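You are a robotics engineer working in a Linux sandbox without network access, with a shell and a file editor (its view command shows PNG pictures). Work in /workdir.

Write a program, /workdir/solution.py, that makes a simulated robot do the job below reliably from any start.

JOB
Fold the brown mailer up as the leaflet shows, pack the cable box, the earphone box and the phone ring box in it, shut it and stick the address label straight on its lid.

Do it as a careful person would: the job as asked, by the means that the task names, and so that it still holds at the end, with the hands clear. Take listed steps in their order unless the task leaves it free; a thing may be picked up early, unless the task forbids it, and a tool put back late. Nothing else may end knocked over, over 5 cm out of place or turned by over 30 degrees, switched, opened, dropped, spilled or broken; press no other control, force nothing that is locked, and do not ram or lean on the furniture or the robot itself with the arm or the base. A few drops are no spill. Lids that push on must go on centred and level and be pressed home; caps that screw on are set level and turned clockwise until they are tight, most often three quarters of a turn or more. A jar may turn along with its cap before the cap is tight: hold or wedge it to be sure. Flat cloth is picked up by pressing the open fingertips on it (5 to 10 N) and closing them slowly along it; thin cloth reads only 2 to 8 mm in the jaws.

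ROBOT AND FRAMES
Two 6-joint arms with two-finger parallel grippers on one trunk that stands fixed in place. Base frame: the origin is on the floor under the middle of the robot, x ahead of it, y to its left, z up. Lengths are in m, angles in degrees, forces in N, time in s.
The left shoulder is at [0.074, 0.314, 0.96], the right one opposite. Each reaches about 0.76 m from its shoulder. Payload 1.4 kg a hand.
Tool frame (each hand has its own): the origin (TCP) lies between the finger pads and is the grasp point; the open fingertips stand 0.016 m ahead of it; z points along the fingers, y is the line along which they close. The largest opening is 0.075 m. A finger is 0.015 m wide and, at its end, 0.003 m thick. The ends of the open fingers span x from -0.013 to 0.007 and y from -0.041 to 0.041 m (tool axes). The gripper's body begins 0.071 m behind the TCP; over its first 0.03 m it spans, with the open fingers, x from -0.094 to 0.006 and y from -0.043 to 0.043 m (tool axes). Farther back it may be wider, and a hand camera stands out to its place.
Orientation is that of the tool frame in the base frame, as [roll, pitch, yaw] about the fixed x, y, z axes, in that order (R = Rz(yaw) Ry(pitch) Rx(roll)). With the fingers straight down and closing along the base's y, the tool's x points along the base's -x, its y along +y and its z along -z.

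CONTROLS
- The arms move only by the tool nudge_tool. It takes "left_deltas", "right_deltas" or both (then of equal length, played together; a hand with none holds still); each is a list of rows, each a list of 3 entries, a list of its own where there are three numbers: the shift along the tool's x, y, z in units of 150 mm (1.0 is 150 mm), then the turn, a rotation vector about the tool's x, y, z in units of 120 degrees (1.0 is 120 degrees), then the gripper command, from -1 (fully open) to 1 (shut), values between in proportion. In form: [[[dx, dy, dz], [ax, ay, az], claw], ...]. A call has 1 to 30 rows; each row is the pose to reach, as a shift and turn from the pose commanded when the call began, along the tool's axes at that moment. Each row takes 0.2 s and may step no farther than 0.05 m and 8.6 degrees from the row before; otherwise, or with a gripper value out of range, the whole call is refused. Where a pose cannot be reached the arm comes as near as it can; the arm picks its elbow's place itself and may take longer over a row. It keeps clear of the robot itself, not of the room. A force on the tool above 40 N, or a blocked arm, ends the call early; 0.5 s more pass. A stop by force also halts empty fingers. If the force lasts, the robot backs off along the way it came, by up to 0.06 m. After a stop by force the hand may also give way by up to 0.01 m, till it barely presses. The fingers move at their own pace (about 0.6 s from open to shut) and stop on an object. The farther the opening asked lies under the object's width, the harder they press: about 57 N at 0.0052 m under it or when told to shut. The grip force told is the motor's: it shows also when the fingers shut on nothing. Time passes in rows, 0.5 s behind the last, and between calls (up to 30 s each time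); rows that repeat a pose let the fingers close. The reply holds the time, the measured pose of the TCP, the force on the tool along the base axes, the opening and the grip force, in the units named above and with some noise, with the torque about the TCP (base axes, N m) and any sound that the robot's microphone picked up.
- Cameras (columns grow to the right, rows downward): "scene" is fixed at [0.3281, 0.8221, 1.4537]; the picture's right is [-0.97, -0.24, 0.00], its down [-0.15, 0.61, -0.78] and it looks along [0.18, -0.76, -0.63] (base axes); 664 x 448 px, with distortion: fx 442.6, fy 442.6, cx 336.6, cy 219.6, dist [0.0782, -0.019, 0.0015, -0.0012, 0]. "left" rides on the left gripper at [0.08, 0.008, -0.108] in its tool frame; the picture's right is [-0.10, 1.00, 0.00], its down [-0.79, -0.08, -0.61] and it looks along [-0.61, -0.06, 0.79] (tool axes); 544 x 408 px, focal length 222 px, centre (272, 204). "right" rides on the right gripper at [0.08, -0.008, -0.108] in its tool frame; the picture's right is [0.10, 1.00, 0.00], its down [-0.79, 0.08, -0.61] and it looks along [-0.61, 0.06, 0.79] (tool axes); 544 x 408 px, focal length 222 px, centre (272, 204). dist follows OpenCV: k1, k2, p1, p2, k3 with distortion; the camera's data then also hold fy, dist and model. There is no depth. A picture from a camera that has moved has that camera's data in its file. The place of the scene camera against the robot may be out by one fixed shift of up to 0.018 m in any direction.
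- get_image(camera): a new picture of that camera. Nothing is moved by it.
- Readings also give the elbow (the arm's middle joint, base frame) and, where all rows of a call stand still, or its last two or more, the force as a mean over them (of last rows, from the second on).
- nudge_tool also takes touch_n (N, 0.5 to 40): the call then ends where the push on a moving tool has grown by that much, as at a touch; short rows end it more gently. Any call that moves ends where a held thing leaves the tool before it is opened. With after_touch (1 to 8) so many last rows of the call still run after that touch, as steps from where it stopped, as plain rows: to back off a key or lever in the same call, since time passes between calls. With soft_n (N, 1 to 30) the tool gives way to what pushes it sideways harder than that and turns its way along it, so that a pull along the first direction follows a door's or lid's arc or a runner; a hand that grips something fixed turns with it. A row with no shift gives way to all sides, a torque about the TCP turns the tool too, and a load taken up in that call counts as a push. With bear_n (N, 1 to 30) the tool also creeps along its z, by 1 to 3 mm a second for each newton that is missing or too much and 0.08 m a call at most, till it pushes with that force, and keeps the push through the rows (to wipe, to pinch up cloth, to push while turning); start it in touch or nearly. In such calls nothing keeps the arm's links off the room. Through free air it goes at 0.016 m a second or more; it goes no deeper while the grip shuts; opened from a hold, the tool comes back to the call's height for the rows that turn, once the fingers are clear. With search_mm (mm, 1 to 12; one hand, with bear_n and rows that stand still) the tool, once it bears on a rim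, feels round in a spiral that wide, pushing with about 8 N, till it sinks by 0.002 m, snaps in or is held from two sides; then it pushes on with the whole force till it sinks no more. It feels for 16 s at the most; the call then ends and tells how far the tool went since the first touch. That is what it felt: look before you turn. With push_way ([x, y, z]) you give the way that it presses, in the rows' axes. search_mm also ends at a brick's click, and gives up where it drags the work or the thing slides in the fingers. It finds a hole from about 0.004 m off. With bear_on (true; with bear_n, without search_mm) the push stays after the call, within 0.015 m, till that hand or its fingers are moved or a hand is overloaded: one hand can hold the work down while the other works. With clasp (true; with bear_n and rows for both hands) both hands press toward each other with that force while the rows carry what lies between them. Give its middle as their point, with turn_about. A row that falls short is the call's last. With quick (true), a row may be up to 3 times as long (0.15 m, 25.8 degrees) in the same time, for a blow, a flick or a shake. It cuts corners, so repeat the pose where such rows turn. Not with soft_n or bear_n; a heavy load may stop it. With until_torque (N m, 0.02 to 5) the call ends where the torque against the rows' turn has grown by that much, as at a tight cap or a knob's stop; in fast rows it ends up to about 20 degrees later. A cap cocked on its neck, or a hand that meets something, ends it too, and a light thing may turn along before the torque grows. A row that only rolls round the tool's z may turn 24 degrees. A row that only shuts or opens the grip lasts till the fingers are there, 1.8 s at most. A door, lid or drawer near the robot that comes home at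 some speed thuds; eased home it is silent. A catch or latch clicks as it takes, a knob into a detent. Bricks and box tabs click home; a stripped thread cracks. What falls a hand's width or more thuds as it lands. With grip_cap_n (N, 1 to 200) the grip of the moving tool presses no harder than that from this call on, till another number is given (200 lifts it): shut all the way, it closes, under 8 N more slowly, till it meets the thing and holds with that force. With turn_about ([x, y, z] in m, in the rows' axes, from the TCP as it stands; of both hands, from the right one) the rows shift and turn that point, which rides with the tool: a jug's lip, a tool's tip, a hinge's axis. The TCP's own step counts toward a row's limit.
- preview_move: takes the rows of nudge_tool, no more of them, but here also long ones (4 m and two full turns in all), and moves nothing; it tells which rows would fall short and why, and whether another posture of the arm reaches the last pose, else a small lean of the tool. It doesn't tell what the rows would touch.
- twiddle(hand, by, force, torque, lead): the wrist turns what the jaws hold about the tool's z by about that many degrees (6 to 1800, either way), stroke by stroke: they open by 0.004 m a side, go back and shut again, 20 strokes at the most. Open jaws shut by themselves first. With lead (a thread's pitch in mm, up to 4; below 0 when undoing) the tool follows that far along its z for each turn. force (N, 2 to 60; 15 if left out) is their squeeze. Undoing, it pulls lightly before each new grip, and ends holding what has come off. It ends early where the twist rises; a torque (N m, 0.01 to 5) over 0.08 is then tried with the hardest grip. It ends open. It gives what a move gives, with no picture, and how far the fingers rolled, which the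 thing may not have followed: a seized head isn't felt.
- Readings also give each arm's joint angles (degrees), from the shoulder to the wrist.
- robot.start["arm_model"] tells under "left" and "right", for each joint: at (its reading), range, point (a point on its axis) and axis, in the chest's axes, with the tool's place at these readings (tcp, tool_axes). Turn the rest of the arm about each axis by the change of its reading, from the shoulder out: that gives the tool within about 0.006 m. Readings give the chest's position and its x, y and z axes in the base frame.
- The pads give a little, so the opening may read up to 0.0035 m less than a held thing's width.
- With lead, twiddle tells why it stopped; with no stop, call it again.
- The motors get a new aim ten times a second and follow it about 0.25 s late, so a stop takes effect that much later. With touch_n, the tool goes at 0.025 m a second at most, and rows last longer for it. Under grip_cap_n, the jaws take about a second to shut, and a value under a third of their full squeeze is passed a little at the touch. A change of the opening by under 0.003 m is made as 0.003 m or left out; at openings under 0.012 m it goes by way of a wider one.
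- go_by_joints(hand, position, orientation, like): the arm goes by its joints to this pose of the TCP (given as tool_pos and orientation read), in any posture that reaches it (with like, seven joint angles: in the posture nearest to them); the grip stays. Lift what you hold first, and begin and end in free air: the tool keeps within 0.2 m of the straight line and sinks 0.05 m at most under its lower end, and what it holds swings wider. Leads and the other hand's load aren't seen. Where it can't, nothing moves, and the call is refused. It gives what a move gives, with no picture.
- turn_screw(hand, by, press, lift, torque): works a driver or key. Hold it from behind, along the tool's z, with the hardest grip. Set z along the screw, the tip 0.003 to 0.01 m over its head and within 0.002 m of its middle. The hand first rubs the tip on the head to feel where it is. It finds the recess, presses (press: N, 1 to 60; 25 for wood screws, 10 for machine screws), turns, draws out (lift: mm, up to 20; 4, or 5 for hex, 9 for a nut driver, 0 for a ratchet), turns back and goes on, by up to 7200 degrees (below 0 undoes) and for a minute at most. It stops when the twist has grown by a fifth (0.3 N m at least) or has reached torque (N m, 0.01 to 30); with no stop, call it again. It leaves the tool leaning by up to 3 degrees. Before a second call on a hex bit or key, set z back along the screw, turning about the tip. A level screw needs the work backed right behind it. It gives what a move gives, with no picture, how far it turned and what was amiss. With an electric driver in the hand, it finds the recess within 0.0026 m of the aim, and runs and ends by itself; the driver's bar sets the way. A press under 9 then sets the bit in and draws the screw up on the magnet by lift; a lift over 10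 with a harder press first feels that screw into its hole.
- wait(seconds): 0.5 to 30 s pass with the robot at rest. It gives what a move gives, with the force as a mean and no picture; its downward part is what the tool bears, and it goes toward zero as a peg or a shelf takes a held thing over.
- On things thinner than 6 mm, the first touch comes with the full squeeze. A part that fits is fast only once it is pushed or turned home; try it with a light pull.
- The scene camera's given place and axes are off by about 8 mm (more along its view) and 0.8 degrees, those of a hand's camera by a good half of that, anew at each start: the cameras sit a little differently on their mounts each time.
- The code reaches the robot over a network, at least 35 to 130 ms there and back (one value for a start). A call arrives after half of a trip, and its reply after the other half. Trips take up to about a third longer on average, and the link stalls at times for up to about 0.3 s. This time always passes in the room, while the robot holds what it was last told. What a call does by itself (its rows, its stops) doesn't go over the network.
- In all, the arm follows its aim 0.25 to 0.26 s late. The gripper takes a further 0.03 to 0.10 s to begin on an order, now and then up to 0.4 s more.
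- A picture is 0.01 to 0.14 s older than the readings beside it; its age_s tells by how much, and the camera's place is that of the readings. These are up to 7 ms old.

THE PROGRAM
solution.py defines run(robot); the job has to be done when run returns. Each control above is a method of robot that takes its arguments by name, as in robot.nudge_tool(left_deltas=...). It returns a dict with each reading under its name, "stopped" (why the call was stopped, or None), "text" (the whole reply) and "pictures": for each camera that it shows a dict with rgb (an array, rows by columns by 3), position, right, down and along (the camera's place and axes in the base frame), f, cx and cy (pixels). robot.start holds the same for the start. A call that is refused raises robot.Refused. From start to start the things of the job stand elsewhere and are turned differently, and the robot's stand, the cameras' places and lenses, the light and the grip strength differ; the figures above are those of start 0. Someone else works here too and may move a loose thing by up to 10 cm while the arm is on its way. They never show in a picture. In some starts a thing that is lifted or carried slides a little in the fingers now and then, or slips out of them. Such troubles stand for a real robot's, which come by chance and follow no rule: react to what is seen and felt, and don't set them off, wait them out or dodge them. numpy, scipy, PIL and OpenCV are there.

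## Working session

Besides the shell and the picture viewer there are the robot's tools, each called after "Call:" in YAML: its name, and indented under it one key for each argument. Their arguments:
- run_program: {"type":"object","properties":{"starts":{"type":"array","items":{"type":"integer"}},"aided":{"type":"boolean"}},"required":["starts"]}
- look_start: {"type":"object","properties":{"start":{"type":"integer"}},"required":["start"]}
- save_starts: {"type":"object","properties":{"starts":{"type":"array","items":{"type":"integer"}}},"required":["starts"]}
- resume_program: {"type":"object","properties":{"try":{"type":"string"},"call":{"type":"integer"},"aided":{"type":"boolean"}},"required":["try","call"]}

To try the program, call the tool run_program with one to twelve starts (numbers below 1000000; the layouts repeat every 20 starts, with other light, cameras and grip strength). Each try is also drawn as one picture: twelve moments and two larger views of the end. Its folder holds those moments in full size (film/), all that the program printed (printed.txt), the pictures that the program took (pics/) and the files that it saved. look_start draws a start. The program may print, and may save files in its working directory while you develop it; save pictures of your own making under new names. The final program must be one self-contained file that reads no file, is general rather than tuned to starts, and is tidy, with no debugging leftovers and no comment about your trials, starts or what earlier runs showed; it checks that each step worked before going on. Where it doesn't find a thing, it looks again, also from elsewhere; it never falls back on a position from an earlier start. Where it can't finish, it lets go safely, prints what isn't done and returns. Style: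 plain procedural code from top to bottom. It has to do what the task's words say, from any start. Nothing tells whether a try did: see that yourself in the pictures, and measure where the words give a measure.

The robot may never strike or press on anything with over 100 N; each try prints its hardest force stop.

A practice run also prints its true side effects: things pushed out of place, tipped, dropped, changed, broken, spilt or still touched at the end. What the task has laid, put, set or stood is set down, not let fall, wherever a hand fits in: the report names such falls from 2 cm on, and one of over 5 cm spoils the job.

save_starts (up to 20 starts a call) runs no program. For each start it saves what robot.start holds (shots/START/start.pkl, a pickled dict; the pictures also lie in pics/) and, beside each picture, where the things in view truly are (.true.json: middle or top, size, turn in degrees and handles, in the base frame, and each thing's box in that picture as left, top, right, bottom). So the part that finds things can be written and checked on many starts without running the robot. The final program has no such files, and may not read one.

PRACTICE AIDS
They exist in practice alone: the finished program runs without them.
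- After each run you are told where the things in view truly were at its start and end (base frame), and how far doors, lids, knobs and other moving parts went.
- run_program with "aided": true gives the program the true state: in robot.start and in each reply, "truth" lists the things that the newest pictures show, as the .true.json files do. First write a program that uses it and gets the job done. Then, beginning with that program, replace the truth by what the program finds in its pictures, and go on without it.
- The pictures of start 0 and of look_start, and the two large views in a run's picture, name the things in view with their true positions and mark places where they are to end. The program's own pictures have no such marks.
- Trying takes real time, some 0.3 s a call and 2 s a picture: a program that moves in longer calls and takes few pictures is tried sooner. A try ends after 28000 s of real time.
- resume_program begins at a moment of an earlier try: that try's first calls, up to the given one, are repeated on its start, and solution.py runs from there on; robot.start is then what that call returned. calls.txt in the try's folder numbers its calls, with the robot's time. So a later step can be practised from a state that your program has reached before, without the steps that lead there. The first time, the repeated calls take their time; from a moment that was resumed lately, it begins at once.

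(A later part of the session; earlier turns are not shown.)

```bash
cd /workdir; cat src/f_walls.py src/g_pack.py
```

```text
"## Getting ready"
def calibrate():
    """Learn the cameras' and joints' errors from the fingers and from the flat mailer."""
    park(*HANDS,width=75); views=pictures(*CAMERAS)
    for view in views[:2]:
        first=S.robot.start['pictures'][view.camera]['rgb']
        S.mounts[view.camera]=find_mount(view.camera,view.picture|{'rgb':np.maximum(view.picture['rgb'],first)})
    for view in views: learn_wood(view)
    result=locate('mailer','right',lambda more:find_blank(views+more[:1])); adopt(result); work_at(*result.x[:3])
    for spot,heading,pitch,lean in(((150,-20,130),30,15,0),((170,50,120),75,35,0),((140,20,110),0,12,35)):
        place=S.place; work_at(np.clip(place[0],330,400),place[1],-90)
        aims={h:[aim(h,np.multiply(spot,(s,1,1)),hand(heading*s,pitch,lean*s))] for h,s in SIDE.items()}
        work_at(*place); move(aims,step=45); look()
    park(*HANDS)
def note_obstacle(name,frames,*span): S.obstacles[name]=blocks(span,origin=frames[1][0],R=frames[0][0])
def survey():
    """Find what stands round the mailer."""
    S.obstacles={}
    note_obstacle('feeder',standing(locate('label','right',find_label).x),-62,62,-40,105,-75,3)
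    note_obstacle('tray',standing(locate('tray','left',find_tray).x),-127,127,-77,77,0,21)
    note_obstacle('leaflet',leaning(locate('leaflet','right',find_leaflet).x),-212,212,-5,300,-30,3)
    park(*HANDS); look()
def clearance(points,place):
    """How far points of the mailer are from the other things when it stands at this place."""
    return point_gap(points@rot(Z,place[2]).T+[*place[:2],TABLE_TOP],joined(*S.obstacles.values()))
def clear_place(xs,ys,yaws,fold,hardest,*shunned):
    """The place with the most room for the mailer and for the hardest aims of the next steps."""
    points,now=sheet(S.fold|fold),S.place
    def margins(place):
        work_at(*place); found=[1.5*clearance(points,place),30-abs(place[0]-xs[0])/6-abs(place[2]+90)/2,40-abs(place[1])/10]
        found+=[point_gap(mailer_points(),shape)/2 for shape in shunned]
        return found+[min(room(h,goal,goal.width or 0)) for h,goal in hardest()] if found[0]>0 else[found[0]-99]
    place=best(itertools.product(xs,ys,yaws),margins); work_at(*now)
    return np.array(place,float)
def is_shut(): return S.fold['lid']+S.fold['back']>175
def drag(goal):
    """Slide the flat or the shut mailer toward a place under two fingers."""
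    start=S.place; spots=[(60,0,61)] if is_shut() else[(100,10,3)]+[(100,75,3),(100,165,3)]*int(S.fold['back']<4)
    def margins(option):
        (x,y,z),heading,pitch=option; found=[]
        for place in(goal,start):
            work_at(*place); aims={h:aim(h,(x*s,y,z),hand(heading*s,pitch),force=-8*Z) for h,s in SIDE.items()}
            found+=room('left',aims['left'],0,[],[{}])+room('right',aims['right'],0,[arm_blocks('left',*aims['left'].pose,0)],[{}])
        return found
    (x,y,z),heading,pitch=best(itertools.product(spots,(20,45,70,95),(10,20,30)),margins); work_at(*start)
    def both(height,**push): return {h:[aim(h,(x*s,y,z+height),hand(heading*s,pitch),0,**push)] for h,s in SIDE.items()}
    move(both(87),step=40); look()
    if np.linalg.norm(S.place-start)>8: return
    move(both(9),step=40); move(both(0,force=-8*Z),step=4)
    start=S.place; poses={h:where(h) for h in HANDS}; paths={h:[] for h in HANDS}; t=np.linspace(1/8,1,8)[:,None]; points=sheet(S.fold)
    routes=[start+(goal-start)*t**power+detour*np.sin(np.pi*t**.5)*Y for detour in(0,-35,35) for power in itertools.product((1,.5,2),repeat=3)]
    for place in best(routes,lambda route:[min(clearance(points,place),15) for place in route]):
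        last=S.place; work_at(*place)
        for h,(p,R) in poses.items():
            way=8*(np.r_[place[:2]-last[:2],0]+(rot(Z,place[2])-rot(Z,last[2]))@p)@work_frame()[1]
            paths[h].append(aim(h,p,R,force=4.5*way/(np.linalg.norm(way)+3)-8*Z))
    move(paths,step=12); move({h:[aim(h,where(h)[0]+up*Z,where(h)[1]) for up in(3,100)] for h in HANDS},step=25); look()
def slide(goal):
    for _ in range(5):
        if(abs(S.place-goal)<(8,8,3)).all(): break
        drag(goal)
    require((abs(S.place-goal)<(15,15,6)).all(),'the mailer does not lie square'); park(*HANDS)
def carry(h,goal):
    S.box_place=goal; go(h,holding(h,{'up':6})); work_at(*goal); go(h,holding(h,{'up':6}),holding(h,{},-2*Z),step=15); look()
def shift_box(goal):
    """Carry the open box to a place by its front wall."""
    h='right' if S.load else 'left'; S.box_place=goal
    if(abs(S.place-goal)>(14,20,6)).any(): park(OTHER[h]); take_wall(h); carry(h,goal)
    free_wall(h); park(*HANDS); look()
def put_back():
    """Take the mailer to the place where it is worked on, if it has strayed from there."""
    flat=S.fold['front']<35; goal=S.flat_place if flat else S.box_place
    if goal is None or S.grips or S.fold['rock'] or(abs(S.place-goal)<(26,26,9)).all(): return
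    dbg(print('   put back',S.place.round(),goal))
    if flat or is_shut(): park(*HANDS); slide(goal)
    elif S.fold['lid']<25: shift_box(goal)
def square_up():
    def hardest(): return [('right',goal) for goal in(aim('right',(88,228,2),hand(0,17,50)),aim('right',(50,228,10),hand(0,25,8),60),under_flap(136,1),over_flap(30,220))]
    S.flat_place=clear_place(range(335,270,-10),range(-120,120,10),(-90,-100,-110),{},hardest); slide(S.flat_place)
"## Back and front walls"
def lifted(angle):
    """The folds when the flap is pushed up and the back wall follows."""
    return {'back':angle,'lid':min(9,.55*angle),'flap':0}
def under_flap(angle,push):
    return touch('right','flap',(45,228),lifted(angle) if push else{'back':angle},hand(0,np.clip(20-angle/5,-5,20),50),push,drag=-push*X)
def lift_flap():
    """Raise the flap off the table by the friction of one finger against its edge."""
    h,tip,squeeze='right',fingertip(-1,60),-5.5*X
    if S.fold['back']>5: return
    def at_edge(angle,pitch,force,lift=0,level=1.5):
        p=on('flap',72.5,228,fold=lifted(angle))
        return aim(h,p+(level-1.5)*Z,hand(0,pitch+min(angle,22),8),60,tip,force+lift*unit(np.cross(X,p-[0,51.5,1.5])))
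    pitch=best(range(10,31,5),lambda pitch:room(h,at_edge(0,pitch,squeeze),60)[:1]+[60-pitch]); R=hand(0,pitch,8)
    pin('left',[(x,38,75) for x in(-45,-65,-90)],30,-squeeze[:2]/2,[at_edge(angle,pitch,squeeze) for angle in(0,30)],[lifted(30)],-500,60,[0])
    go(h,aim(h,(80,228,55),R,60,tip),step=40); look(); trim=settle(h,np.array([80,228,12.]),R,60,tip)*[1,1,0]
    go(h,aim(h,trim+[80,228,-4],R,60,tip),step=4); edge=np.array([72.5,228,where(h,tip)[0][2]]); give=compliance(h,edge,R,tip)[2]
    go(h,aim(h,edge,R,60,tip,squeeze-Z*(give@squeeze+3)/give[2]),step=8); go(h,at_edge(0,pitch,squeeze,0,edge[2]),step=5)
    go(h,*[at_edge(angle,pitch,squeeze,.5,edge[2]) for angle in range(5,31,5)],step=25); rest(10)
    go(h,at_edge(30,pitch,5*X)); unpin('left'); go(h,aim(h,(170,205,110),hand(0,17,50),0)); look({'back':9,'lid':0},{'back':0})
    require(S.fold['back']>5,'the flap did not come up')
def push_flap():
    """Reach under the flap and push it up."""
    if S.fold['back']>28: return
    lift_flap(); h='right'; angle=S.fold['back']; p=on('flap',0,228)*[1,1,0]+2*Z; R=hand(0,20-angle/5,50); go(h,aim(h,p+[100,0,70],R,0))
    pin('left',[(-65,y,56) for y in(0,-15)],22,(0,1),[under_flap(a,1) for a in(50,78)],[lifted(80)])
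    go(h,aim(h,p+88*X,R),aim(h,p+48*X,R),step=12); go(h,*[under_flap(a,1) for a in np.linspace(angle+12,78,6)],step=25); rest(10)
    go(h,*[under_flap(a,0) for a in(60,45,28)],step=22); unpin('left'); look({'back':40},{'back':angle})
    require(S.fold['back']>28,'the back wall did not come up')
def pin_side(path,folds): pin('left',[(-175,5,75),(-190,5,75),(-194,13,56)],23,(0,.5),path,[lifted(angle) for angle in(90,110,125,137)]+folds,headings=[90])
def fold_back():
    if S.fold['back']>66: return
    h='right'; angle=S.fold['back']; pin_side([under_flap(136,1)],[])
    go(h,under_flap(angle-20,0)); go(h,*[under_flap(a,1) for a in np.linspace(angle,136,7)]); rest(15)
    go(h,*[under_flap(a,0) for a in(115,90,62)],step=25); p,R=where(h); go(h,aim(h,p+70*X,R)); unpin('left'); park('left')
    look({'back':78},{'back':angle}); require(S.fold['back']>66,'the back wall does not stand')
def over_flap(angle,spot,away=0):
    return touch('right','flap',(0,spot),{'back':angle,'lid':0},hand(0,np.interp(angle,(35,85),(28,18)),20),0,60,away=away,face=-1)
def rock():
    """Tip the mailer onto its back wall, so that the front wall sticks up."""
    h='right'; angle=S.fold['back']+.7*S.fold['lid']
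    go(h,aim(h,(120,-20,225),hand(0,14,25),60),over_flap(angle+8,262,35),over_flap(angle+8,241,5))
    go(h,*[over_flap(a,np.interp(a,(30,angle),(220,238))) for a in np.linspace(angle,30,6)],step=12)
    go(h,aim(h,where(h)[0]+[60,0,100],hand(0,28,25)),aim(h,(150,0,250),hand(60,20))); look({'rock':angle-6},{'rock':0})
    require(S.fold['rock']>55,'the mailer did not tip over')
def fold_front():
    """Hold the front wall and bring the base down again, which folds the wall."""
    h='right'
    if S.fold['front']>35 and not S.fold['rock']: return
    if S.fold['rock']<55: rock()
    take_wall(h); go(h,holding(h,{'rock':58}),step=15); start=S.place; S.box_place=clear_place((392,385),range(-120,120,10),(-90,-100),{'rock':0,'front':100},lambda:[(h,under_flap(130,1)),*side_aims('left')]); path=[]
    for tilt,angle,t,push in((50,14,0,3),(42,30,0,4),(34,45,.1,3.5),(24,60,.4,2.5),(12,78,.75,2),(0,100,1,1.5)):
        work_at(*start+t*(S.box_place-start)); path.append(holding(h,{'rock':tilt,'front':angle},-push*rot(-X,tilt)@Z))
    go(h,*path,step=12); rest(3); S.fold['rock']=0; look({'front':100},{'rock':75,'front':-20})
    require(S.fold['front']>75,'the front wall did not fold')
def press_back():
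    """Crease the back wall far over, so that it stands upright afterward."""
    h='right'; angle=S.fold['back']-10; R=hand(30,0,30)
    down=[touch(h,name,(30,spot),{'back':a},R,push,drag=-.4*push*rot(X,a)@Y) for name,spot,a,push in(('flap',228,128,1),('lid',180,129,1),('lid',135,130,1.2),('back',90,131,2))]
    go(h,aim(h,(160,20,170),hand(0,15,40),0),aim(h,on('flap',45,228,fold={'back':angle})+[70,8,0],hand(0,10,50)),under_flap(angle,0))
    go(h,*[under_flap(a,1) for a in np.linspace(angle+12,120,5)]); go(h,*down,step=15)
    go(h,*[touch(h,'back',(30,96),{'back':a},R,push) for a,push in((140,6),(150,14),(156,22))],step=8); rest(25)
    go(h,*down[::-1],*[under_flap(a,0) for a in(115,95,80)],step=25); p,R=where(h); go(h,aim(h,p+80*X,R))
    look({'back':98,'lid':3,'front':49,'left back ear':-44,'right back ear':-44},{'left back ear':-15,'right back ear':-15})
    go(h,aim(h,p+[140,0,20],R),aim(h,(175,-20,170),hand(0,15,40)))
def press_walls():
    pin_side([under_flap(130,1),wall_grip('right',0)],[lifted(155)])
    if S.grips: free_wall('right'); look({'front':S.fold['front']})
    if S.fold['back']<89: press_back()
    unpin('left'); go('left',aim('left',(-150,-20,150),hand(-45,25))); look({'front':S.fold['front']})
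    require(S.fold['back']>87 and S.fold['front']>38,'the front and back walls do not stand')
"## Side walls"
"# How a hand is turned as it sweeps an ear in, as (ear's angle, heading, pitch, lean)."
EAR_SWEEPS={'back':np.array([(-44,0,5,48),(0,0,8,48),(45,10,32,45),(90,28,32,45),(130,15,38,42),(160,0,38,40)]),'front':np.array([(0,-30,15,30),(45,-18,28,33),(90,0,30,28),(140,0,26,14)])}
def side_aims(h):
    s=SIDE[h]
    return [(h,aim(h,p,R)) for p,R in(((225*s,-8,15),hand(0,10,48*s)),((125*s,100,60),hand(0,5,48*s)),((80*s,106,25),hand(0,5,48*s)),((125*s,-60,35),hand(30*s,15,30*s)))]+[(h,aim(h,(85*s,-5,20),hand(0,33),10,force=-20*Z))]
def steady(h,front):
    """Hold the front wall with this hand alone, at the given angle."""
    take_wall(h); free_wall(OTHER[h]); go(h,holding(h,{'front':front},-2*Z)); S.fold['front']=front
def fold_ear(h,end):
    s=SIDE[h]; name='%s %s ear'%(h,end); sweep=EAR_SWEEPS[end]; spot=(114*s,75 if end=='back' else -81)
    def R(a):
        heading,pitch,lean=[np.interp(a,sweep[:,0],column) for column in sweep.T[1:]]
        return hand(-heading*s,pitch,lean*s)
    def ear(a,push,away=0): return touch(h,name,spot,{name:a},R(a),push,away=away)
    go(h,aim(h,on(name,*spot)+[85*s,0,70],R(S.fold[name]),0),step=25); look(); angle=S.fold[name]
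    go(h,ear(angle,0,12),step=25); angles=[*np.linspace(angle+10,166,12)]+[130,100,80,100,120,135,150,166]*(end=='front')
    go(h,*[ear(a,np.interp(a,(90,160),(2,4))) for a in angles],step=12); rest(10)
    go(h,*[ear(a,0) for a in(130,100,75)],step=15); p,R=where(h); go(h,aim(h,p+[45*s,-15,70],R)); look({name:100,'back':80},{name:angle,'back':S.fold['back']},{name:60})
def fold_ears(h):
    steady(OTHER[h],82 if h=='left' else 90)
    if h=='right': park(h); carry('left',clear_place((385,378),range(0,190,10),(-90,-100),{},lambda:side_aims(h)))
    for end in('back','front'):
        name='%s %s ear'%(h,end)
        for _ in range(2):
            if S.fold[name]<80: fold_ear(h,end)
        require(S.fold[name]>=80,'the %s does not stay in'%name)
def crease_side(h):
    """Roll the box toward a side wall, which the table then bends up."""
    o,s,name=OTHER[h],SIDE[h],h+' outer'; front=82 if h=='left' else 90
    if S.fold[name]>12: return
    park(h); steady(o,front)
    go(o,*[holding(o,{'roll':a*s},-1.5*Z) for a in(10,20,30,40)],step=12); rest(10)
    go(o,*[holding(o,{'roll':a*s,'front':front if a else 91},-2*Z) for a in(28,15,0)],step=15); S.fold['front']=90
    go(h,aim(h,(225*s,-8,115),hand(0,10,48*s),0),step=40); look({name:22},{name:3})
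    require(S.fold[name]>12,'the %s side did not come up'%h)
def lift_side(h):
    """Stand a side wall up from below, and turn its inner wall over the ears with the finger that is farther in."""
    s,outer,top,inner=SIDE[h],h+' outer',h+' top',h+' inner'; angle=S.fold[outer]; x,_,z=on(inner,187*s,-8)
    def R(a): return hand(0,np.interp(a,(20,70),(10,33)),s*np.interp(a,(20,90),(48,20)))
    go(h,*[aim(h,(x+out*s,-8,height),R(angle),0) for out,height in((42,z+90),(42,max(z-22,6)),(0,max(z-22,6)))],step=25)
    stages=[(a,0) for a in np.linspace(angle+8,55,4)]+[(61,14),(67,25),(73,36),(78,46),(83,56),(88,66)]
    go(h,*[touch(h,inner,(187*s,-8),{outer:a},R(a),1,width,fingertip(s,width)) for a,width in stages],step=15)
    go(h,*[touch(h,inner,(187*s,-5),{outer:90,top:.7*a,inner:.3*a},R(90),2.5,66,fingertip(s,66)) for a in(10,25,40,60,80,95)],step=10)
def right_side(h):
    """Stand up a side wall that has sprung open after it was rolled, with the finger that is farther out."""
    s,outer=SIDE[h],h+' outer'; tip=fingertip(-s,66); angle=S.fold[outer]
    def R(a): return hand(0,np.interp(a,(20,70),(10,33)),48*s)
    def wall(a,push): return touch(h,outer,(130*s,-5),{outer:a},R(a),push,66,tip)
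    go(h,*[aim(h,(x*s,-5,z),R(angle),66,tip) for x,z in((130,120),(185,90),(165,42))],wall(angle-12,0),step=25)
    go(h,*[wall(a,1.5) for a in np.linspace(angle,90,4)],step=12)
def pinch_side(h):
    """Press the inner wall down between the ears and the inner finger."""
    s=SIDE[h]; down=((55,55,41,4),(62,48,32,5),(63,38,29,5))
    go(h,*[aim(h,(x*s,-5,z),hand(0,33,s*np.interp(z,(25,52),(0,20))),width,fingertip(s,width),(-s,0,-push)) for x,z,width,push in down for _ in range(2)],step=6)
def seat_tabs(h):
    """Slide down the double wall with a closing, light pinch until its tabs click into the base."""
    s,R=SIDE[h],hand(0,33); again=[(16,20,0),(16,32,0),(13,26,3),(9.3,22,5),(9.3,19,9),(9.3,16,14)]
    for width,z,push in[(23,34,4),(18,29,4),(13.5,24,4),(9.5,20,5),(9.5,18,9),(9.5,15,14)]+2*again:
        go(h,*[aim(h,((90-width/2)*s,-5,z),R,width,force=-push*Z)]*2)
        dbg(print('   pinch %.1f %.1f %.0f'%(width,opening(h),S.reading[h+'_finger_force']),where(h)[0].round()) if width<10 else 0)
        if S.clicked and width<10: break
    p=where(h)[0]; go(h,aim(h,p,R),*[aim(h,p,R,40)]*2); go(h,aim(h,(80*s,-15,90),hand(0,28,10*s)))
def press_side(h):
    s=SIDE[h]; R=hand(0,25,45*s); go(h,aim(h,(76*s,-10,75),R,0))
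    for push in(3,8): go(h,aim(h,(76*s,-10,54),R,force=-push*Z),step=6); rest(1)
    go(h,aim(h,(90*s,-10,90),R))
def roll_side(h):
    """Roll a side wall over the ears until its tabs lock in the base, and press it home."""
    s,names=SIDE[h],[h+' '+name for name in('outer','top','inner','back ear','front ear')]; steady(OTHER[h],90)
    locked,*loose=[dict(zip(names,angles)) for angles in((90,84,95,90,90),(52,48,65,90,90),(50,25,73,90,90),(15,80,10,103,103),(45,5,5,103,103))]
    expected,pressed={name:S.fold[name] for name in names},False
    for turn in range(8):
        look(expected,*loose); expected=locked; outer,top,inner=[S.fold[name] for name in names[:3]]; stands=outer>82 and top+inner>130
        if turn==7 or stands and pressed and S.clicked: break
        if not stands: S.clicked=False; (lift_side if top+inner<45 else right_side)(h); pinch_side(h); seat_tabs(h)
        elif pressed: go(h,*[aim(h,(85*s,-5,z),hand(0,33),24) for z in(90,90,40)],step=15); seat_tabs(h)
        else: press_side(h)
        pressed=stands and not pressed
    require(stands,'the %s side wall did not lock'%h); S.locked|=locked
"## Packing"
"# Each box: its colour, its size, whether it is taken by its ends, how far ahead of the fingers its middle is, its place in the mailer and the hand's pitch there."
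ITEMS={'cable box':(blue_mask,(80,40,16),False,0,(-38,8),34),'earphone box':(white_mask,(62,42,17),True,7,(23,28),42),'phone ring box':(orange_mask,(50,40,16),True,3,(23,-11),24)}
def ready_box():
    """Stand the box where it can be packed, far enough from the tray for the hand to work there."""
    def hardest(): return [('left',aim('left',(23,y,8),hand(0,pitch),width)) for y,pitch,width in((-14,28,56),(12,42,68))]+[('left',wall_grip('left',50,back)) for back in(0,75)]
    centres,axes,halves=S.obstacles['tray']
    shift_box(clear_place((385,400),range(-80,80,10),(-90,-100,-110),{},hardest,(centres,axes,halves+[70,70,250])))
def pick(name):
    """Take a box with the left hand; returns its middle and its axes in the tool frame."""
    h='left'; mask,size,ends,ahead,_,wanted=ITEMS[name]; width=size[not ends]; card=mailer_points()
    found=locate(name,h,lambda views:find_block(views,mask,size,4,range(190,700,9),range(0,620,9),range(0,180,15))).x
    def margins(option):
        work_at(*found[:2],option[0]); R=hand(0,option[1])
        aims=[aim(h,p+up,R) for up in(0*Z,30*Z-50*R[:,2],90*Z-50*R[:,2])]
        return [min(*room(h,goal,width+20)[:2],point_gap(card,arm_blocks(h,*goal.pose,width+20))) for goal in aims]+[60-2*abs(option[1]-wanted)]
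    for _ in range(4):
        p=np.array([0,-ahead,found[3]+6])
        yaw,pitch=best([(found[2]+turn-90*ends,pitch) for turn in(-90,90) for pitch in range(wanted-20,38,5)],margins)
        work_at(*found[:2],yaw); R=hand(0,pitch); high=aim(h,p+30*Z-50*R[:,2],R,min(width+24,75))
        go(h,high,step=40); go(h,aim(h,p+30*Z,R),step=20)
        result=find_block(pictures(h,'scene'),mask,size,4,around(found[0],108,9),around(found[1],108,9),range(0,180,15),found)
        dbg(judge_thing(name,result))
        require(result.good,'the %s was not seen from close by'%name); adopt(result)
        change=result.x-found; change[2]=(change[2]+90)%180-90; found=found+change
        if np.linalg.norm(change[:3])<10: break
        go(h,high)
    work_at(*found[:2],yaw+change[2]); p[2]=found[3]+6; trim=settle(h,p+20*Z,R); go(h,aim(h,p+trim*[1,1,0],R),step=8)
    go(h,*[aim(h,p+trim*[1,1,0],R,0)]*2,grip_cap_n=12); tool,axes=where(h,0*Z)
    require(abs(opening(h)-width+1)<4,'the %s is not between the fingers'%name)
    way=[aim(h,p+up,R) for up in(0*Z,30*Z,80*Z-40*R[:,2])]; S.way_back[h]=way[::-1]; go(h,*way[1:],step=25)
    return ((found[3]+size[2]/2)*Z-tool)@axes*[1,0,1],axes.T@rot(Z,90*(not ends))
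def pack(name):
    h='left'; mask,size,ends,_,(x,y),pitch=ITEMS[name]; width=size[not ends]; home=S.place
    if not S.load or opening(h)<width-6:
        S.load=None; S.way_back.clear()
        if name in S.tried and is_packed(name): return
        S.tried.add(name)
        try: S.load=pick(name)
        finally: work_at(*home)
    R=hand(0,pitch,-4*np.sign(x)*(y>0)); side=aim(h,(-230,-30,130),hand(0,20))
    go(h,side,aim(h,(x,-30,125),R),step=40); require(opening(h)>width-6,'the %s slipped out'%name); look()
    middle,axes=held_block(h,pictures(h),mask,size,*S.load); p=np.array([x,y,4+abs(R@axes)[2]@size/2])
    go(h,aim(h,p+70*Z-10*Y,R,tip=middle),step=20); go(h,*[aim(h,p+step,R,tip=middle) for step in((0,-10,17),(0,-2,3),(0,0,0))],step=10)
    require(opening(h)>width-6,'the %s slipped out'%name); S.load=None; S.way_back.clear()
    go(h,*[aim(h,p+step,R,width+6,middle) for step in((0,0,0),(0,0,0),(0,0,20),(0,-30-y,110))],step=20,grip_cap_n=200); look()
    require(is_packed(name),'the %s does not lie in its place'%name); go(h,side,step=40)
def is_packed(name):
    mask,size,ends,_,spot,_=ITEMS[name]; origin,frame=work_frame(); wanted=np.r_[(origin+frame@[*spot,0])[:2],S.place[2]+90*(not ends),3]
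    result=fit_thing(pictures('left','scene'),mask,block_shape(*size),standing,wanted,[5,5,6,1],(18,10,6))
    dbg(judge_thing(name,result))
    return result.found>=8 and(abs(result.x-wanted)<(12,12,20,6)).all()
```

```bash
cd /workdir; cat src/h_lid.py src/i_run.py; cat harness.py; cat sm.sh
```

```text
"## Lid"
def on_lid_edge(h,z=1.5,spot=152): return on('lid',61*SIDE[h],spot,z),hand(90*SIDE[h],65)
def ready_lid():
    """Stand the box where its lid can be worked from both sides."""
    def hardest():
        aims=[('right',aim('right',(20,70,200),hand(90,45),60,fingertip(1,60)))]
        for h,s in SIDE.items():
            p,R=on_lid_edge(h); aims+=[(h,aim(h,p-90*R[:,2],R,50)),(h,aim(h,p,hand(90*s,72),60))]
        return aims
    shift_box(clear_place((385,400),range(30,80,10),(-90,-100,-80),{},hardest))
def hold_lid(h):
    if h in S.grips: return
    s=SIDE[h]; p,R=on_lid_edge(h); go(h,aim(h,(200*s,20,140),hand(60*s,40),50),aim(h,p-88*R[:,2],R)); look()
    p,R=on_lid_edge(h); go(h,aim(h,p,R),step=15); go(h,*[aim(h,p,R,0)]*3)
    require(1.2<opening(h)<6,'the lid is not between the fingers'); note_grip(h,'lid')
def swing(h,name,finger,tip,angle,end,push,most,stride,lean=0):
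    """Fold a panel of the lid; the push follows how far the finger trails or slips, and the other hand pushes back."""
    parent,point,axis,_=PANELS[name]; hinge,axis=on(parent,*point),frames_at({})[parent][0]@axis
    o=OTHER[h]; hold,hold_axes=where(o); reached,slip=angle,0; origin,frame=work_frame()
    for _ in range(20):
        angle=min(angle+stride,max(reached+2*stride,angle),end); normal=frames_at({name:angle})[name][0][:,2]
        outward=push*(lean+np.sin(np.radians(max(angle-reached-stride,0))))+.15*slip
        goal=finger(angle,push,drag=outward*np.cross(normal,axis)); p=(goal.pose[0]+goal.pose[1]@tip-origin)@frame; force=-.7*push*normal*[1,1,0]
        move({h:[goal],o:[aim(o,hold,hold_axes,force=force,moment=np.cross(p-hold,force))]},step=12)
        (now,axes),(other,other_axes)=where(h,tip),where(o)
        wanted,got=np.cross(axis,p-hinge),np.cross(axis,hold+hold_axes@other_axes.T@(now-other)-hinge)
        lag=np.arctan2(np.cross(got,wanted)@axis,wanted@got); reached=angle-np.degrees(lag); slip=np.linalg.norm(wanted)-np.linalg.norm(got)
        push=np.clip(push+(.6 if lag>0 else .1)*lag*np.linalg.norm(wanted)**3/(wanted@compliance(h,p,axes,tip)@wanted),0,most)
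        if angle==end and reached>end-15: break
    return aim(o,hold,hold_axes)
def fold_flap():
    """Break the flap's crease with a short, hard stroke, and then swing the flap over."""
    h,R,tip='right',hand(90,45),fingertip(1,60); hold_lid('left')
    def finger(a,push,away=0,drag=0): return touch(h,'flap',(20,spot),{'flap':a},R,push,60,tip,away,drag)
    go(h,aim(h,(180,20,170),hand(60,30),60,tip),aim(h,(160,78,195),R,60,tip)); look()
    for end,spot,push in[(42,246,10)]*int(S.fold['flap']<8)+[(102,244,5),(102,243,3)]:
        angle=S.fold['flap']
        if angle>55: break
        go(h,aim(h,(160,78,195),R,60,tip),finger(angle,0,16)); go(h,finger(angle+8,2),step=12); calm=swing(h,'flap',finger,tip,angle+8,end,push,16,17,.18); rest(5)
        p=where(h,tip)[0]; move({h:[aim(h,p+step,R,60,tip) for step in((0,0,0),(25,0,22),(80,0,36))],'left':[calm]},step=12)
        go(h,aim(h,(160,50,200),R,60,tip),step=25); look({'flap':.6*end})
    require(S.fold['flap']>42,'the flap does not stay folded')
def let_go(h):
    """Release whatever part of the mailer the hand holds."""
    if h not in S.grips or S.grips[h][0]=='front': return free_wall(h)
    del S.grips[h]; s,name=SIDE[h],h+' wing'; p,R=where(h); axes=frames_at({})['lid'][0]
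    if S.fold[name]<120: go(h,*[aim(h,p,R,40)]*2,aim(h,p-88*R[:,2],R),step=20)
    else: go(h,*[aim(h,p,R,25)]*2,aim(h,p+axes@[15*s,4,10],R,60),aim(h,p+axes@[72*s,42,10],R),step=10); S.fold[name]=103
def fold_wing(h):
    """Swing a wing round and pinch it against the lid; the hand keeps that hold."""
    s,name=SIDE[h],h+' wing'; tip=fingertip(s,60)
    (hold_lid if S.fold[OTHER[h]+' wing']<40 or OTHER[h] in S.grips else take_wall)(OTHER[h]); let_go(h)
    def R(a): return hand(90*s,np.interp(a,(40,120),(52,70)))
    def finger(a,push,away=0,drag=0): return touch(h,name,(112*s,158),{name:a},R(a),push,60,tip,away,drag)
    go(h,aim(h,(170*s,75,135),R(0),60,tip)); look(); angle=S.fold[name]
    go(h,finger(angle,0,12)); calm=swing(h,name,finger,tip,angle,135,3.5,10,23); p,axes=on_lid_edge(h,3,164 if h=='left' else 152)
    move({h:[aim(h,p-s*width/6*X,axes,width) for width in(45,30,30,18,18,0,0,0)],OTHER[h]:[calm]},step=10)
    require(3.2<opening(h)<8,'the %s is not pinched against the lid'%name); S.fold[name]=175; note_grip(h,'lid'); look()
def tuck_lid():
    """Bring the lid down with the wings inside the walls, and push the flap in behind the front wall."""
    h,o='left','right'; let_go(o); p,R=where(h); hinge=on('lid',0,109.3); angle=S.fold['lid']; pusher=hand(58,62)
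    def lid(a,push=0):
        turn=rot(X,a-angle); q=hinge+turn@(p-hinge); force=-.8*push*Y
        moment=min(a/20,1)*250*X+np.cross(hinge-q,-5*Z)*X+np.cross(on('flap',0,240,fold={'lid':a,'flap':112})-q,force)
        return aim(h,q,turn@R,force=force-5*Z,moment=moment)
    def flap(a,bend,push,away=0): return touch(o,'flap',(0,np.interp(a,(52,67),(246,234))),{'lid':a,'flap':bend},pusher,push,away=away)
    def margins(place):
        work_at(*place)
        return [slack(h,*goal.command) for goal in(lid(51),lid(67),lid(67,6.5))]
    start=S.place; goal=np.array(best([(max(405,start[0]),start[1],yaw) for yaw in range(-122,-80,3)],margins)); S.box_place=goal; path=[]
    for a in(5,15,25,35,44,51): work_at(*start+(goal-start)*a/51); path.append(lid(a))
    go(h,*path,step=10); S.fold['lid']=51; go(o,aim(o,(150,-80,140),hand(70,40),0),aim(o,(35,-85,125),pusher)); go(o,flap(51,S.fold['flap'],0,10),step=12)
    for a,bend,push in((51,75,2),(51,88,4.5),(51,100,5.5),(51,110,6),(52,120,6),(56,120,6),(60,120,6.5),(64,118,6.5),(67,115,6.5)):
        move({h:[lid(a,push)],o:[flap(a,bend,push)]},step=6)
    move({h:[lid(67)],o:[flap(67,100,0,14)]},step=6); go(o,aim(o,(20,-60,125),hand(65,55)),step=12); look({'lid':67,'flap':102},{'flap':64})
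    require(S.fold['flap']>82,'the flap is not behind the front wall')
def shut_lid():
    h,o,R='right','left',hand(70,45)
    def lid(a,push,away=0,drag=0): return touch(h,'lid',(5,190),{'lid':a},R,push,away=away,drag=drag)
    if o in S.grips:
        tuck_lid(); go(h,lid(S.fold['lid'],0,20),lid(S.fold['lid'],3.5,drag=X),step=12)
        p,axes=where(o); p=p-8*frames_at({})['lid'][0][:,2]; del S.grips[o]; S.fold['left wing']=103
        go(o,*[aim(o,p,axes,30)]*2,aim(o,p-25*axes[:,2],axes),aim(o,(-115,-5,98),rot(X,50)@hand(-90,55)),step=8); go(o,aim(o,(-170,-5,120),hand(-80,35)))
        look({'lid':72,'flap':100},{'lid':52,'flap':60})
    else: go(h,aim(h,(120,-20,170),R,0),lid(S.fold['lid'],0,20))
    require(S.fold['lid']>60 and S.fold['flap']>80,'the flap is not behind the front wall')
    for a,push in((74,4),(80,4.5),(86,5),(90,7),(90,12)): go(h,lid(max(a,S.fold['lid']),push),step=6)
    rest(3); go(h,lid(90,0),aim(h,where(h)[0]+[30,0,80],R),step=10); rest(5); look({'lid':90,'flap':90},{'lid':70},{'lid':52,'flap':60})
    require(is_shut(),'the lid does not stay shut')
"## Label"
LABEL=(56,78,1)
"# The fingers' place on the label, and the label's place on the lid."
LABEL_GRIP=np.array([6,-30,0])
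LABEL_SPOT=np.array([15,2,61])
def flat_grip(tilt,roll=0):
    """Orientation of a hand that pinches a level sheet from the front right; a roll raises its camera."""
    z=rot(Z,130)@rot(Y,tilt)@X; x=unit(np.cross(Z,z))
    return np.array([x,np.cross(z,x),z]).T@rot(Z,roll)
def has_label(): return opening('right')>.04
def take_label():
    h,back='right',rot(Z,-50)@X; found=locate('label',h,find_label).x; p=LABEL_GRIP+77*Z
    for _ in range(3):
        work_at(*found[:3]); go(h,aim(h,p+45*back+70*Z,hand(40,25),50,PAD),step=35)
        result=find_block(pictures(h,'scene'),label_mask,LABEL,74,around(found[0],108,9),around(found[1],108,9),around(-90,30,15),found)
        dbg(judge_thing('label',result))
        require(result.good,'the label was not seen from close by'); adopt(result); moved=np.linalg.norm(result.x-found)>12; found=result.x
        if not moved: break
    def margins(slant): return room(h,aim(h,p+34*back,flat_grip(*slant),50,PAD),50)[:2]+[42-slant[0]-slant[1]/2]
    work_at(*found[:3]); R=flat_grip(*best(itertools.product((22,26,30,34),(0,10,20)),margins))
    go(h,aim(h,p+38*back+10*Z,R,50,PAD),step=35); trim=settle(h,p+34*back,R,50,PAD)
    go(h,aim(h,p+trim,R,50,PAD),step=10); go(h,*[aim(h,p+trim,R,width,PAD) for width in(30,15,0,0)])
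    way=[aim(h,p+up,R,0,PAD) for up in(0*Z,12*Z,(0,-15,35),(0,-30,80))]; go(h,way[1],step=4); go(h,*way[2:],step=12)
    require(has_label(),'the label is not between the fingers'); S.way_back[h]=way[::-1]
def lay_label():
    """Bring the label down on the lid, hold it there with the other hand and draw the fingers out."""
    h,o,finger='right','left',hand(-90,43); p=LABEL_SPOT+LABEL_GRIP; flat=flat_grip(0)
    def margins(tilt): return [min(room(h,aim(h,p+step,rot(Z,-5)@flat_grip(tilt),0,PAD),14)[:2]) for step in((0,0,6),(0,0,55),(80,-5,70))]+[112-3*tilt]
    tilt=best(range(14,34,2),margins)
    move({h:[aim(h,p+step,flat_grip(tilt),0,PAD) for step in((110,0,110),(0,0,55))],o:[aim(o,(-110,10,130),finger,0)]}); look()
    require(has_label(),'the label slipped out'); middle,axes=held_block(h,pictures('scene'),label_mask,LABEL,PAD-LABEL_GRIP@flat,flat.T)
    "# A slanting label turns as it falls flat."
    turn=rot(Z,-tilt**2/130)@(flat@axes).T; R,back=turn@flat_grip(tilt),turn@rot(Z,-50)@X; p=LABEL_SPOT+turn@flat@(PAD-middle)
    dbg(print('   tilt',tilt))
    for height in(30,21,14,8): trim=settle(h,p+height*Z-back*(height-8)/8,R,0,PAD)
    spot=LABEL_SPOT+[-12,20,0]; p=p+trim+14*Z; go(o,aim(o,spot+15*Z,finger),step=25); go(o,aim(o,spot,finger,force=-6*Z),step=4)
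    S.way_back.clear(); S.labelled=True; go(h,*[aim(h,p,R,14,PAD)]*2); go(h,aim(h,p+32*back+3*Z,R,14,PAD),step=4)
    go(h,aim(h,p+32*back+[60,20,50],R,14,PAD),step=20); go(o,aim(o,spot+12*Z,finger),step=8)
def stick_label():
    o,finger,home='left',hand(-90,43),S.place
    if not S.labelled:
        try:
            if not(S.way_back and has_label()): S.way_back.clear(); take_label()
        finally: work_at(*home)
        lay_label()
    for x,y in((15,25),(15,0),(-15,-5),(-15,-28),(15,-28)):
        spot=LABEL_SPOT+[x,y,0]; go(o,aim(o,spot+12*Z,finger,0),step=20); go(o,aim(o,spot,finger,force=-5*Z),aim(o,spot+12*Z,finger),step=6)
    park('right'); go(o,aim(o,(-60,0,140),finger),step=25); look(); origin,frame=work_frame(); wanted=np.r_[(origin+frame@LABEL_SPOT)[:2],S.place[2],59]
    result=fit_thing(pictures(*CAMERAS),label_mask,block_shape(*LABEL),standing,wanted,[5,5,5,1],(18,10,6))
    dbg(print('   label off',(result.x-wanted).round(),result.found,result.missed))
    require(result.good and(abs(result.x-wanted)<(15,15,8,5)).all(),'the label does not lie straight on the lid')
    require(is_shut(),'the lid does not stay shut'); park(*HANDS)
"## The job"
STEPS=[(calibrate,),(survey,),(square_up,),(lift_flap,),(push_flap,),(fold_back,),(fold_front,),(press_walls,),*[(step,h) for h in HANDS for step in(fold_ears,crease_side,roll_side)],(ready_box,),*[(pack,name) for name in ITEMS],(ready_lid,),(fold_flap,),(fold_wing,'right'),(fold_wing,'left'),(shut_lid,),(stick_label,)]
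def begin(robot):
    vars(S).update(robot=robot,reading=robot.start,aims={},clicked=False,grips={},locked={},load=None,way_back={},labelled=False,tried=set(),stirred={},guesses=[],flat_place=None,box_place=None,fold=dict.fromkeys(FOLDS,0),mounts={},wood={},obstacles={})
    S.errors={camera:np.zeros(6) for camera in CAMERAS}; S.usual=np.zeros(18); S.doubt=np.diag(np.r_[[1.2]*12,[8]*3,[.7]*3]**2); work_at(0,0,0)
    for h in HANDS: stand_still(h)
def back_away(h):
    """Draw a hand back along its fingers and up; a box in the left hand stays in it."""
    s=SIDE[h]; p,R=where(h); width=S.aims[h].width if opening(h)<1 or h=='left' and S.load else min(opening(h)+14,75)
    def path(way,last):
        back=p-way*R[:,2]; up=np.maximum(back,(-999,-999,110)); out=np.maximum(up*[s,1,1],(180,-999,160))*[s,1,1]
        return [aim(h,spot,R,width) for spot in(p,p,back,up)]+[aim(h,out,last,width)]
    def margins(option): return [min(room(h,goal,width)[:2]) for goal in path(*option)]+[5+option[0]/10-(option[1] is not R)]
    go(h,*path(*best(itertools.product((60,40,20,0),(R,hand(45*s,30))),margins)),step=20)
def withdraw():
    """Let go of the mailer and take both hands away from it."""
    for h in HANDS[::-1]:
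        try:
            let_go(h)
            if where(h)[0][2]<200 or abs(where(h)[0][0])<180: back_away(h)
        except Trouble as trouble: print('The %s hand did not get clear: %s.'%(h,trouble))
    park(*HANDS)
    dbg(print('   sync',*[(S.aims[h].command[0]-read_pose(h,S.reading)[0]).round() for h in HANDS]))
def attempt(step,*arguments):
    """Do a step; where it does not work, stand back, see how things are and try again."""
    for tries in range(1,4):
        try:
            if tries>1:
                withdraw()
                if S.place.any(): look(lost=True)
            put_back()
            return step(*arguments)
        except Trouble as trouble:
            print('%s, try %d: %s.'%(step.__name__,tries,trouble))
            dbg(snag(trouble))
    raise Trouble('%s did not work'%step.__name__)
def give_up():
    """Put back what is in the hands and stand clear."""
    try:
        withdraw()
        for h,way in S.way_back.items():
            go(h,*way,step=15); width=min(opening(h)+14,75)
            go(h,*[SimpleNamespace(**vars(goal)|{'width':width}) for goal in(way[-1],*way[::-1])],step=15); park(h)
    except Trouble as trouble: print('The hands did not get clear: %s.'%trouble)
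def run(robot):
    begin(robot)
    for k,step in enumerate(STEPS):
        try: attempt(*step)
        except Trouble:
            give_up(); print('Not done:',', '.join(' '.join([job.__name__.replace('_',' '),*parts]) for job,*parts in STEPS[k:]))
            return
    print('The mailer is folded, packed, shut and labelled.')
# development hooks: truth comparison, saving of state and pictures
import glob,pickle,os,sys,time,traceback
np.set_printoptions(precision=1,suppress=True,linewidth=200)
D=SimpleNamespace(n=0,truth={},shots=[],step=0,key=None,tag='')
TRUE={'front wall':'front','back wall':'back','lid':'lid','tuck flap':'flap'}
for _h in HANDS:
    for _a,_b in(('front ear','front ear'),('back ear','back ear'),('outer wall','outer'),('wall top','top'),('inner wall','inner'),('lid wing','wing')): TRUE[_h+' '+_a]=_h+' '+_b
_print=print
def print(*a,**k):
    if 'mk.sh' in globals().get('BUILT',''):
        with open('log.txt','a') as f: _print(*a,file=f)
        if str(a[0]).startswith(('TROUBLE','real','Not done')): _print(*a)
    else: _print(*a,**k)
def short(n): return n if ' ' not in n else ''.join(w[0] for w in n.split())
def dbg(*a): pass
def audit(*a): pass
def note(name,r):
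    D.n+=1
    if name in('nudge_tool','wait'):
        f=sys._getframe(2)
        while f.f_code.co_name in('go','move','rest','settle','_rest'): f=f.f_back
        T=getattr(D,'trace',None)
        if T is None: T=D.trace=open('trace.txt','w',1)
        try: _print(D.n,'%s:%d'%(f.f_code.co_name,f.f_lineno),*['%s %s F%s w%.1f'%(h[0],where(h)[0].round().astype(int),(np.array(r[h+'_ft_force'])@work_frame()[1]).round().astype(int),opening(h)) for h in HANDS],file=T)
        except Exception: pass
    if r.get('heard'): print('   heard',r['heard'])
    if r.get('stopped'): print('   stop',r['stopped'][:70])
    new={TRUE.get(t['name'][13:],t['name']):dict(t,t=D.n) for t in r.get('truth',[])}; D.truth.update(new)
    if 'brown mailer' in new and new['brown mailer']['tilt']<2:
        b=new['brown mailer']
        for n,kids,e in(('back',('lid','left back ear','right back ear'),Y),('front',('left front ear','right front ear'),-Y),('left outer',('left top',),-X),('right outer',('right top',),X)):
            k=next((k for k in kids if k in new),None)
            if n not in new and k:
                p=(np.array(new[k]['pivot'])-b['centre'])@rot(Z,b['yaw'])*1000; D.truth[n]=dict(t=D.n,now=(np.degrees(np.arctan2(p[2],p@e-(51.5 if e[1] else 88.3)))+90)%360-90)
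def state(): return pickle.loads(pickle.dumps({k:v for k,v in vars(S).items() if k not in('robot','clues','reading')}))
def keep(views):
    f=sys._getframe(2); chain=[]
    while f and f.f_code.co_name not in('run','attempt') and len(chain)<3: chain.append(f.f_code.co_name); f=f.f_back
    D.tag='<'.join(chain)
    D.shots.append(dict(tag=D.tag,n=D.n,pics={v.camera:v.picture for v in views},read={k:v for k,v in S.reading.items() if k not in('pictures','truth','text')},truth=dict(D.truth),S=state(),args={k:v for k,v in sys._getframe(2).f_locals.items() if k in('expected','others')}))
def true_place(T):
    b=T['brown mailer']; pose=np.r_[np.array(b['centre'][:2])*1000,b['yaw']]
    if b['tilt']>30: pose[:2]+=(rot(Z,b['yaw'])@Y)[:2]*51.5*(np.cos(np.radians(b['tilt']))-1)
    return pose,b['tilt']
def verdict(result,T,n):
    out=['%d/%d'%(result.found,result.missed)]; fold=dict(zip(FOLDS,result.x[3:]))
    if 'brown mailer' not in T: return out+[result.x[:3].round(),*['%s=%.0f'%(short(k),v) for k,v in fold.items() if abs(v)>8]]
    pose,tilt=true_place(T); out+=[pose.round().astype(int),'e',(result.x[:3]-pose).round().astype(int)]
    if tilt>1: out.append('tilt=%.0f(%+.0f)'%(tilt,fold['rock']-tilt))
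    for k in HINGES:
        if k in T and T[k]['t']>n-4:
            d=fold[k]-T[k]['now']; old=D.__dict__.setdefault('shown',{})
            o=old.get(k,(0,0))
            if abs(d-o[1])>(12 if k[-3:] in('top','ner') else 5) or abs(T[k]['now']-o[0])>5: out.append('%s=%.0f(%+.0f)'%(short(k),T[k]['now'],d)); old[k]=T[k]['now'],d
    return out
def judge(result,views):
    v=verdict(result,D.truth,D.n); key=np.r_[v[1],v[3]] if len(v)>3 and isinstance(v[2],str) and v[2]=='e' else None; last=getattr(D,'last',None)
    if key is None or last is None or len(v)>4 or abs(key-last).max()>4 or not result.good or result.missed>.15*result.found: print(' ',len(D.shots)-1,D.tag[5:].split('<')[0],*v,'' if result.good else 'BAD'); D.last=key
def judge_thing(name,result):
    t=D.truth.get({'label':'address label','mailer':'brown mailer'}.get(name,name)); x=result.x[:3]
    e=x-[t['centre'][0]*1000,t['centre'][1]*1000,t['yaw']] if t else 0*x; e[2]=(e[2]+90)%180-90
    print(' ',len(D.shots)-1,name,'%d/%d'%(result.found,result.missed),result.x[:4].round().astype(int),*(['e',e.round().astype(int),'tilt',t['tilt']] if t else []),'' if result.good else 'BAD')
def judge_held(name,result): print(' ',len(D.shots)-1,'held',name,'%d/%d'%(result.found,result.missed),result.x)
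def peek(tag=''):
    views=pictures('scene'); T=D.truth
    if 'brown mailer' in T:
        pose,tilt=true_place(T); print('   peek',len(D.shots)-1,tag,pose.round().astype(int),'z%.0f tilt %.0f'%(T['brown mailer']['centre'][2]*1000,tilt),*['%s=%.0f'%(short(k),T[k]['now']) for k in HINGES if k in T and T[k]['t']==D.n and abs(T[k]['now']-S.fold[k])>11])
_rest=rest
def rest(t):
    _rest(t)
    if t>=4 and 'brown mailer' in D.truth: peek(sys._getframe(1).f_code.co_name)
def snag(e): print('   snag',['%s:%d'%(f.name,f.lineno) for f in traceback.extract_tb(e.__traceback__)][1:5]); peek('snag')
def checkpoint(k,name):
    call('wait',seconds=.5); D.step=k; print('== %d %s call %d t %.0f'%(k,name,D.n,S.reading['clock']))
    pickle.dump((state(),D.n,k,D.truth),open('/workdir/st/n_%.2f_%.0f_%.0f.pkl'%(S.reading['clock'],*1000*np.array(S.reading['chest position'][:2])),'wb'))
def restore(robot):
    begin(robot); note('start',robot.start); D.n=0
    if robot.start['clock']<.4: return 0
    def off(f): 
        a=pickle.load(open(f,'rb'))[0]['aims']
        return sum(np.linalg.norm(a[h].pose[0]-read_pose(h,robot.start)[0]) for h in HANDS)
    fs=[f for f in glob.glob('/workdir/st/n_*.pkl') if abs(float(f.split('_')[1])-robot.start['clock'])<.26]
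    f=min(fs,key=lambda f:abs(float(f.split('_')[1])-robot.start['clock'])*100+off(f)); st,D.n,k,D.truth=pickle.load(open(f,'rb')); vars(S).update(st); S.stirred=dict(S.stirred) if isinstance(S.stirred,dict) else {}; print('resumed',f)
    return k
def dev_run(robot,last=99,retry=False):
    first=restore(robot); t0=time.time(); last=last if last>=0 else first-last-1
    try:
        for k,(step,*a) in enumerate(STEPS):
            if first<=k<=last: checkpoint(k,' '.join([step.__name__,*a])); attempt(step,*a) if retry else step(*a)
        checkpoint(min(last+1,len(STEPS)),'end')
    except Trouble as e: print('TROUBLE',D.step,e,[f.name for f in traceback.extract_tb(e.__traceback__)][1:5]); pictures(*CAMERAS); give_up()
    finally: pickle.dump(D.shots,open('shots.pkl','wb')); print('real %.0f s, began %s'%(time.time()-t0,time.strftime('%H:%M:%S',time.gmtime(t0))))
#!/bin/bash
# summary of a batch
for d in runs/$1_start*; do echo -n "${d#runs/}: "; grep -hE "try [0-9]|label off|put back|did not get|edged|stop .*limit|tilt [0-9]+$" $d/log.txt | sed -E 's/ +/ /g' | cut -c1-${2:-90} | tr '\n' ';' | cut -c1-${3:-600}; echo; done | grep .
```

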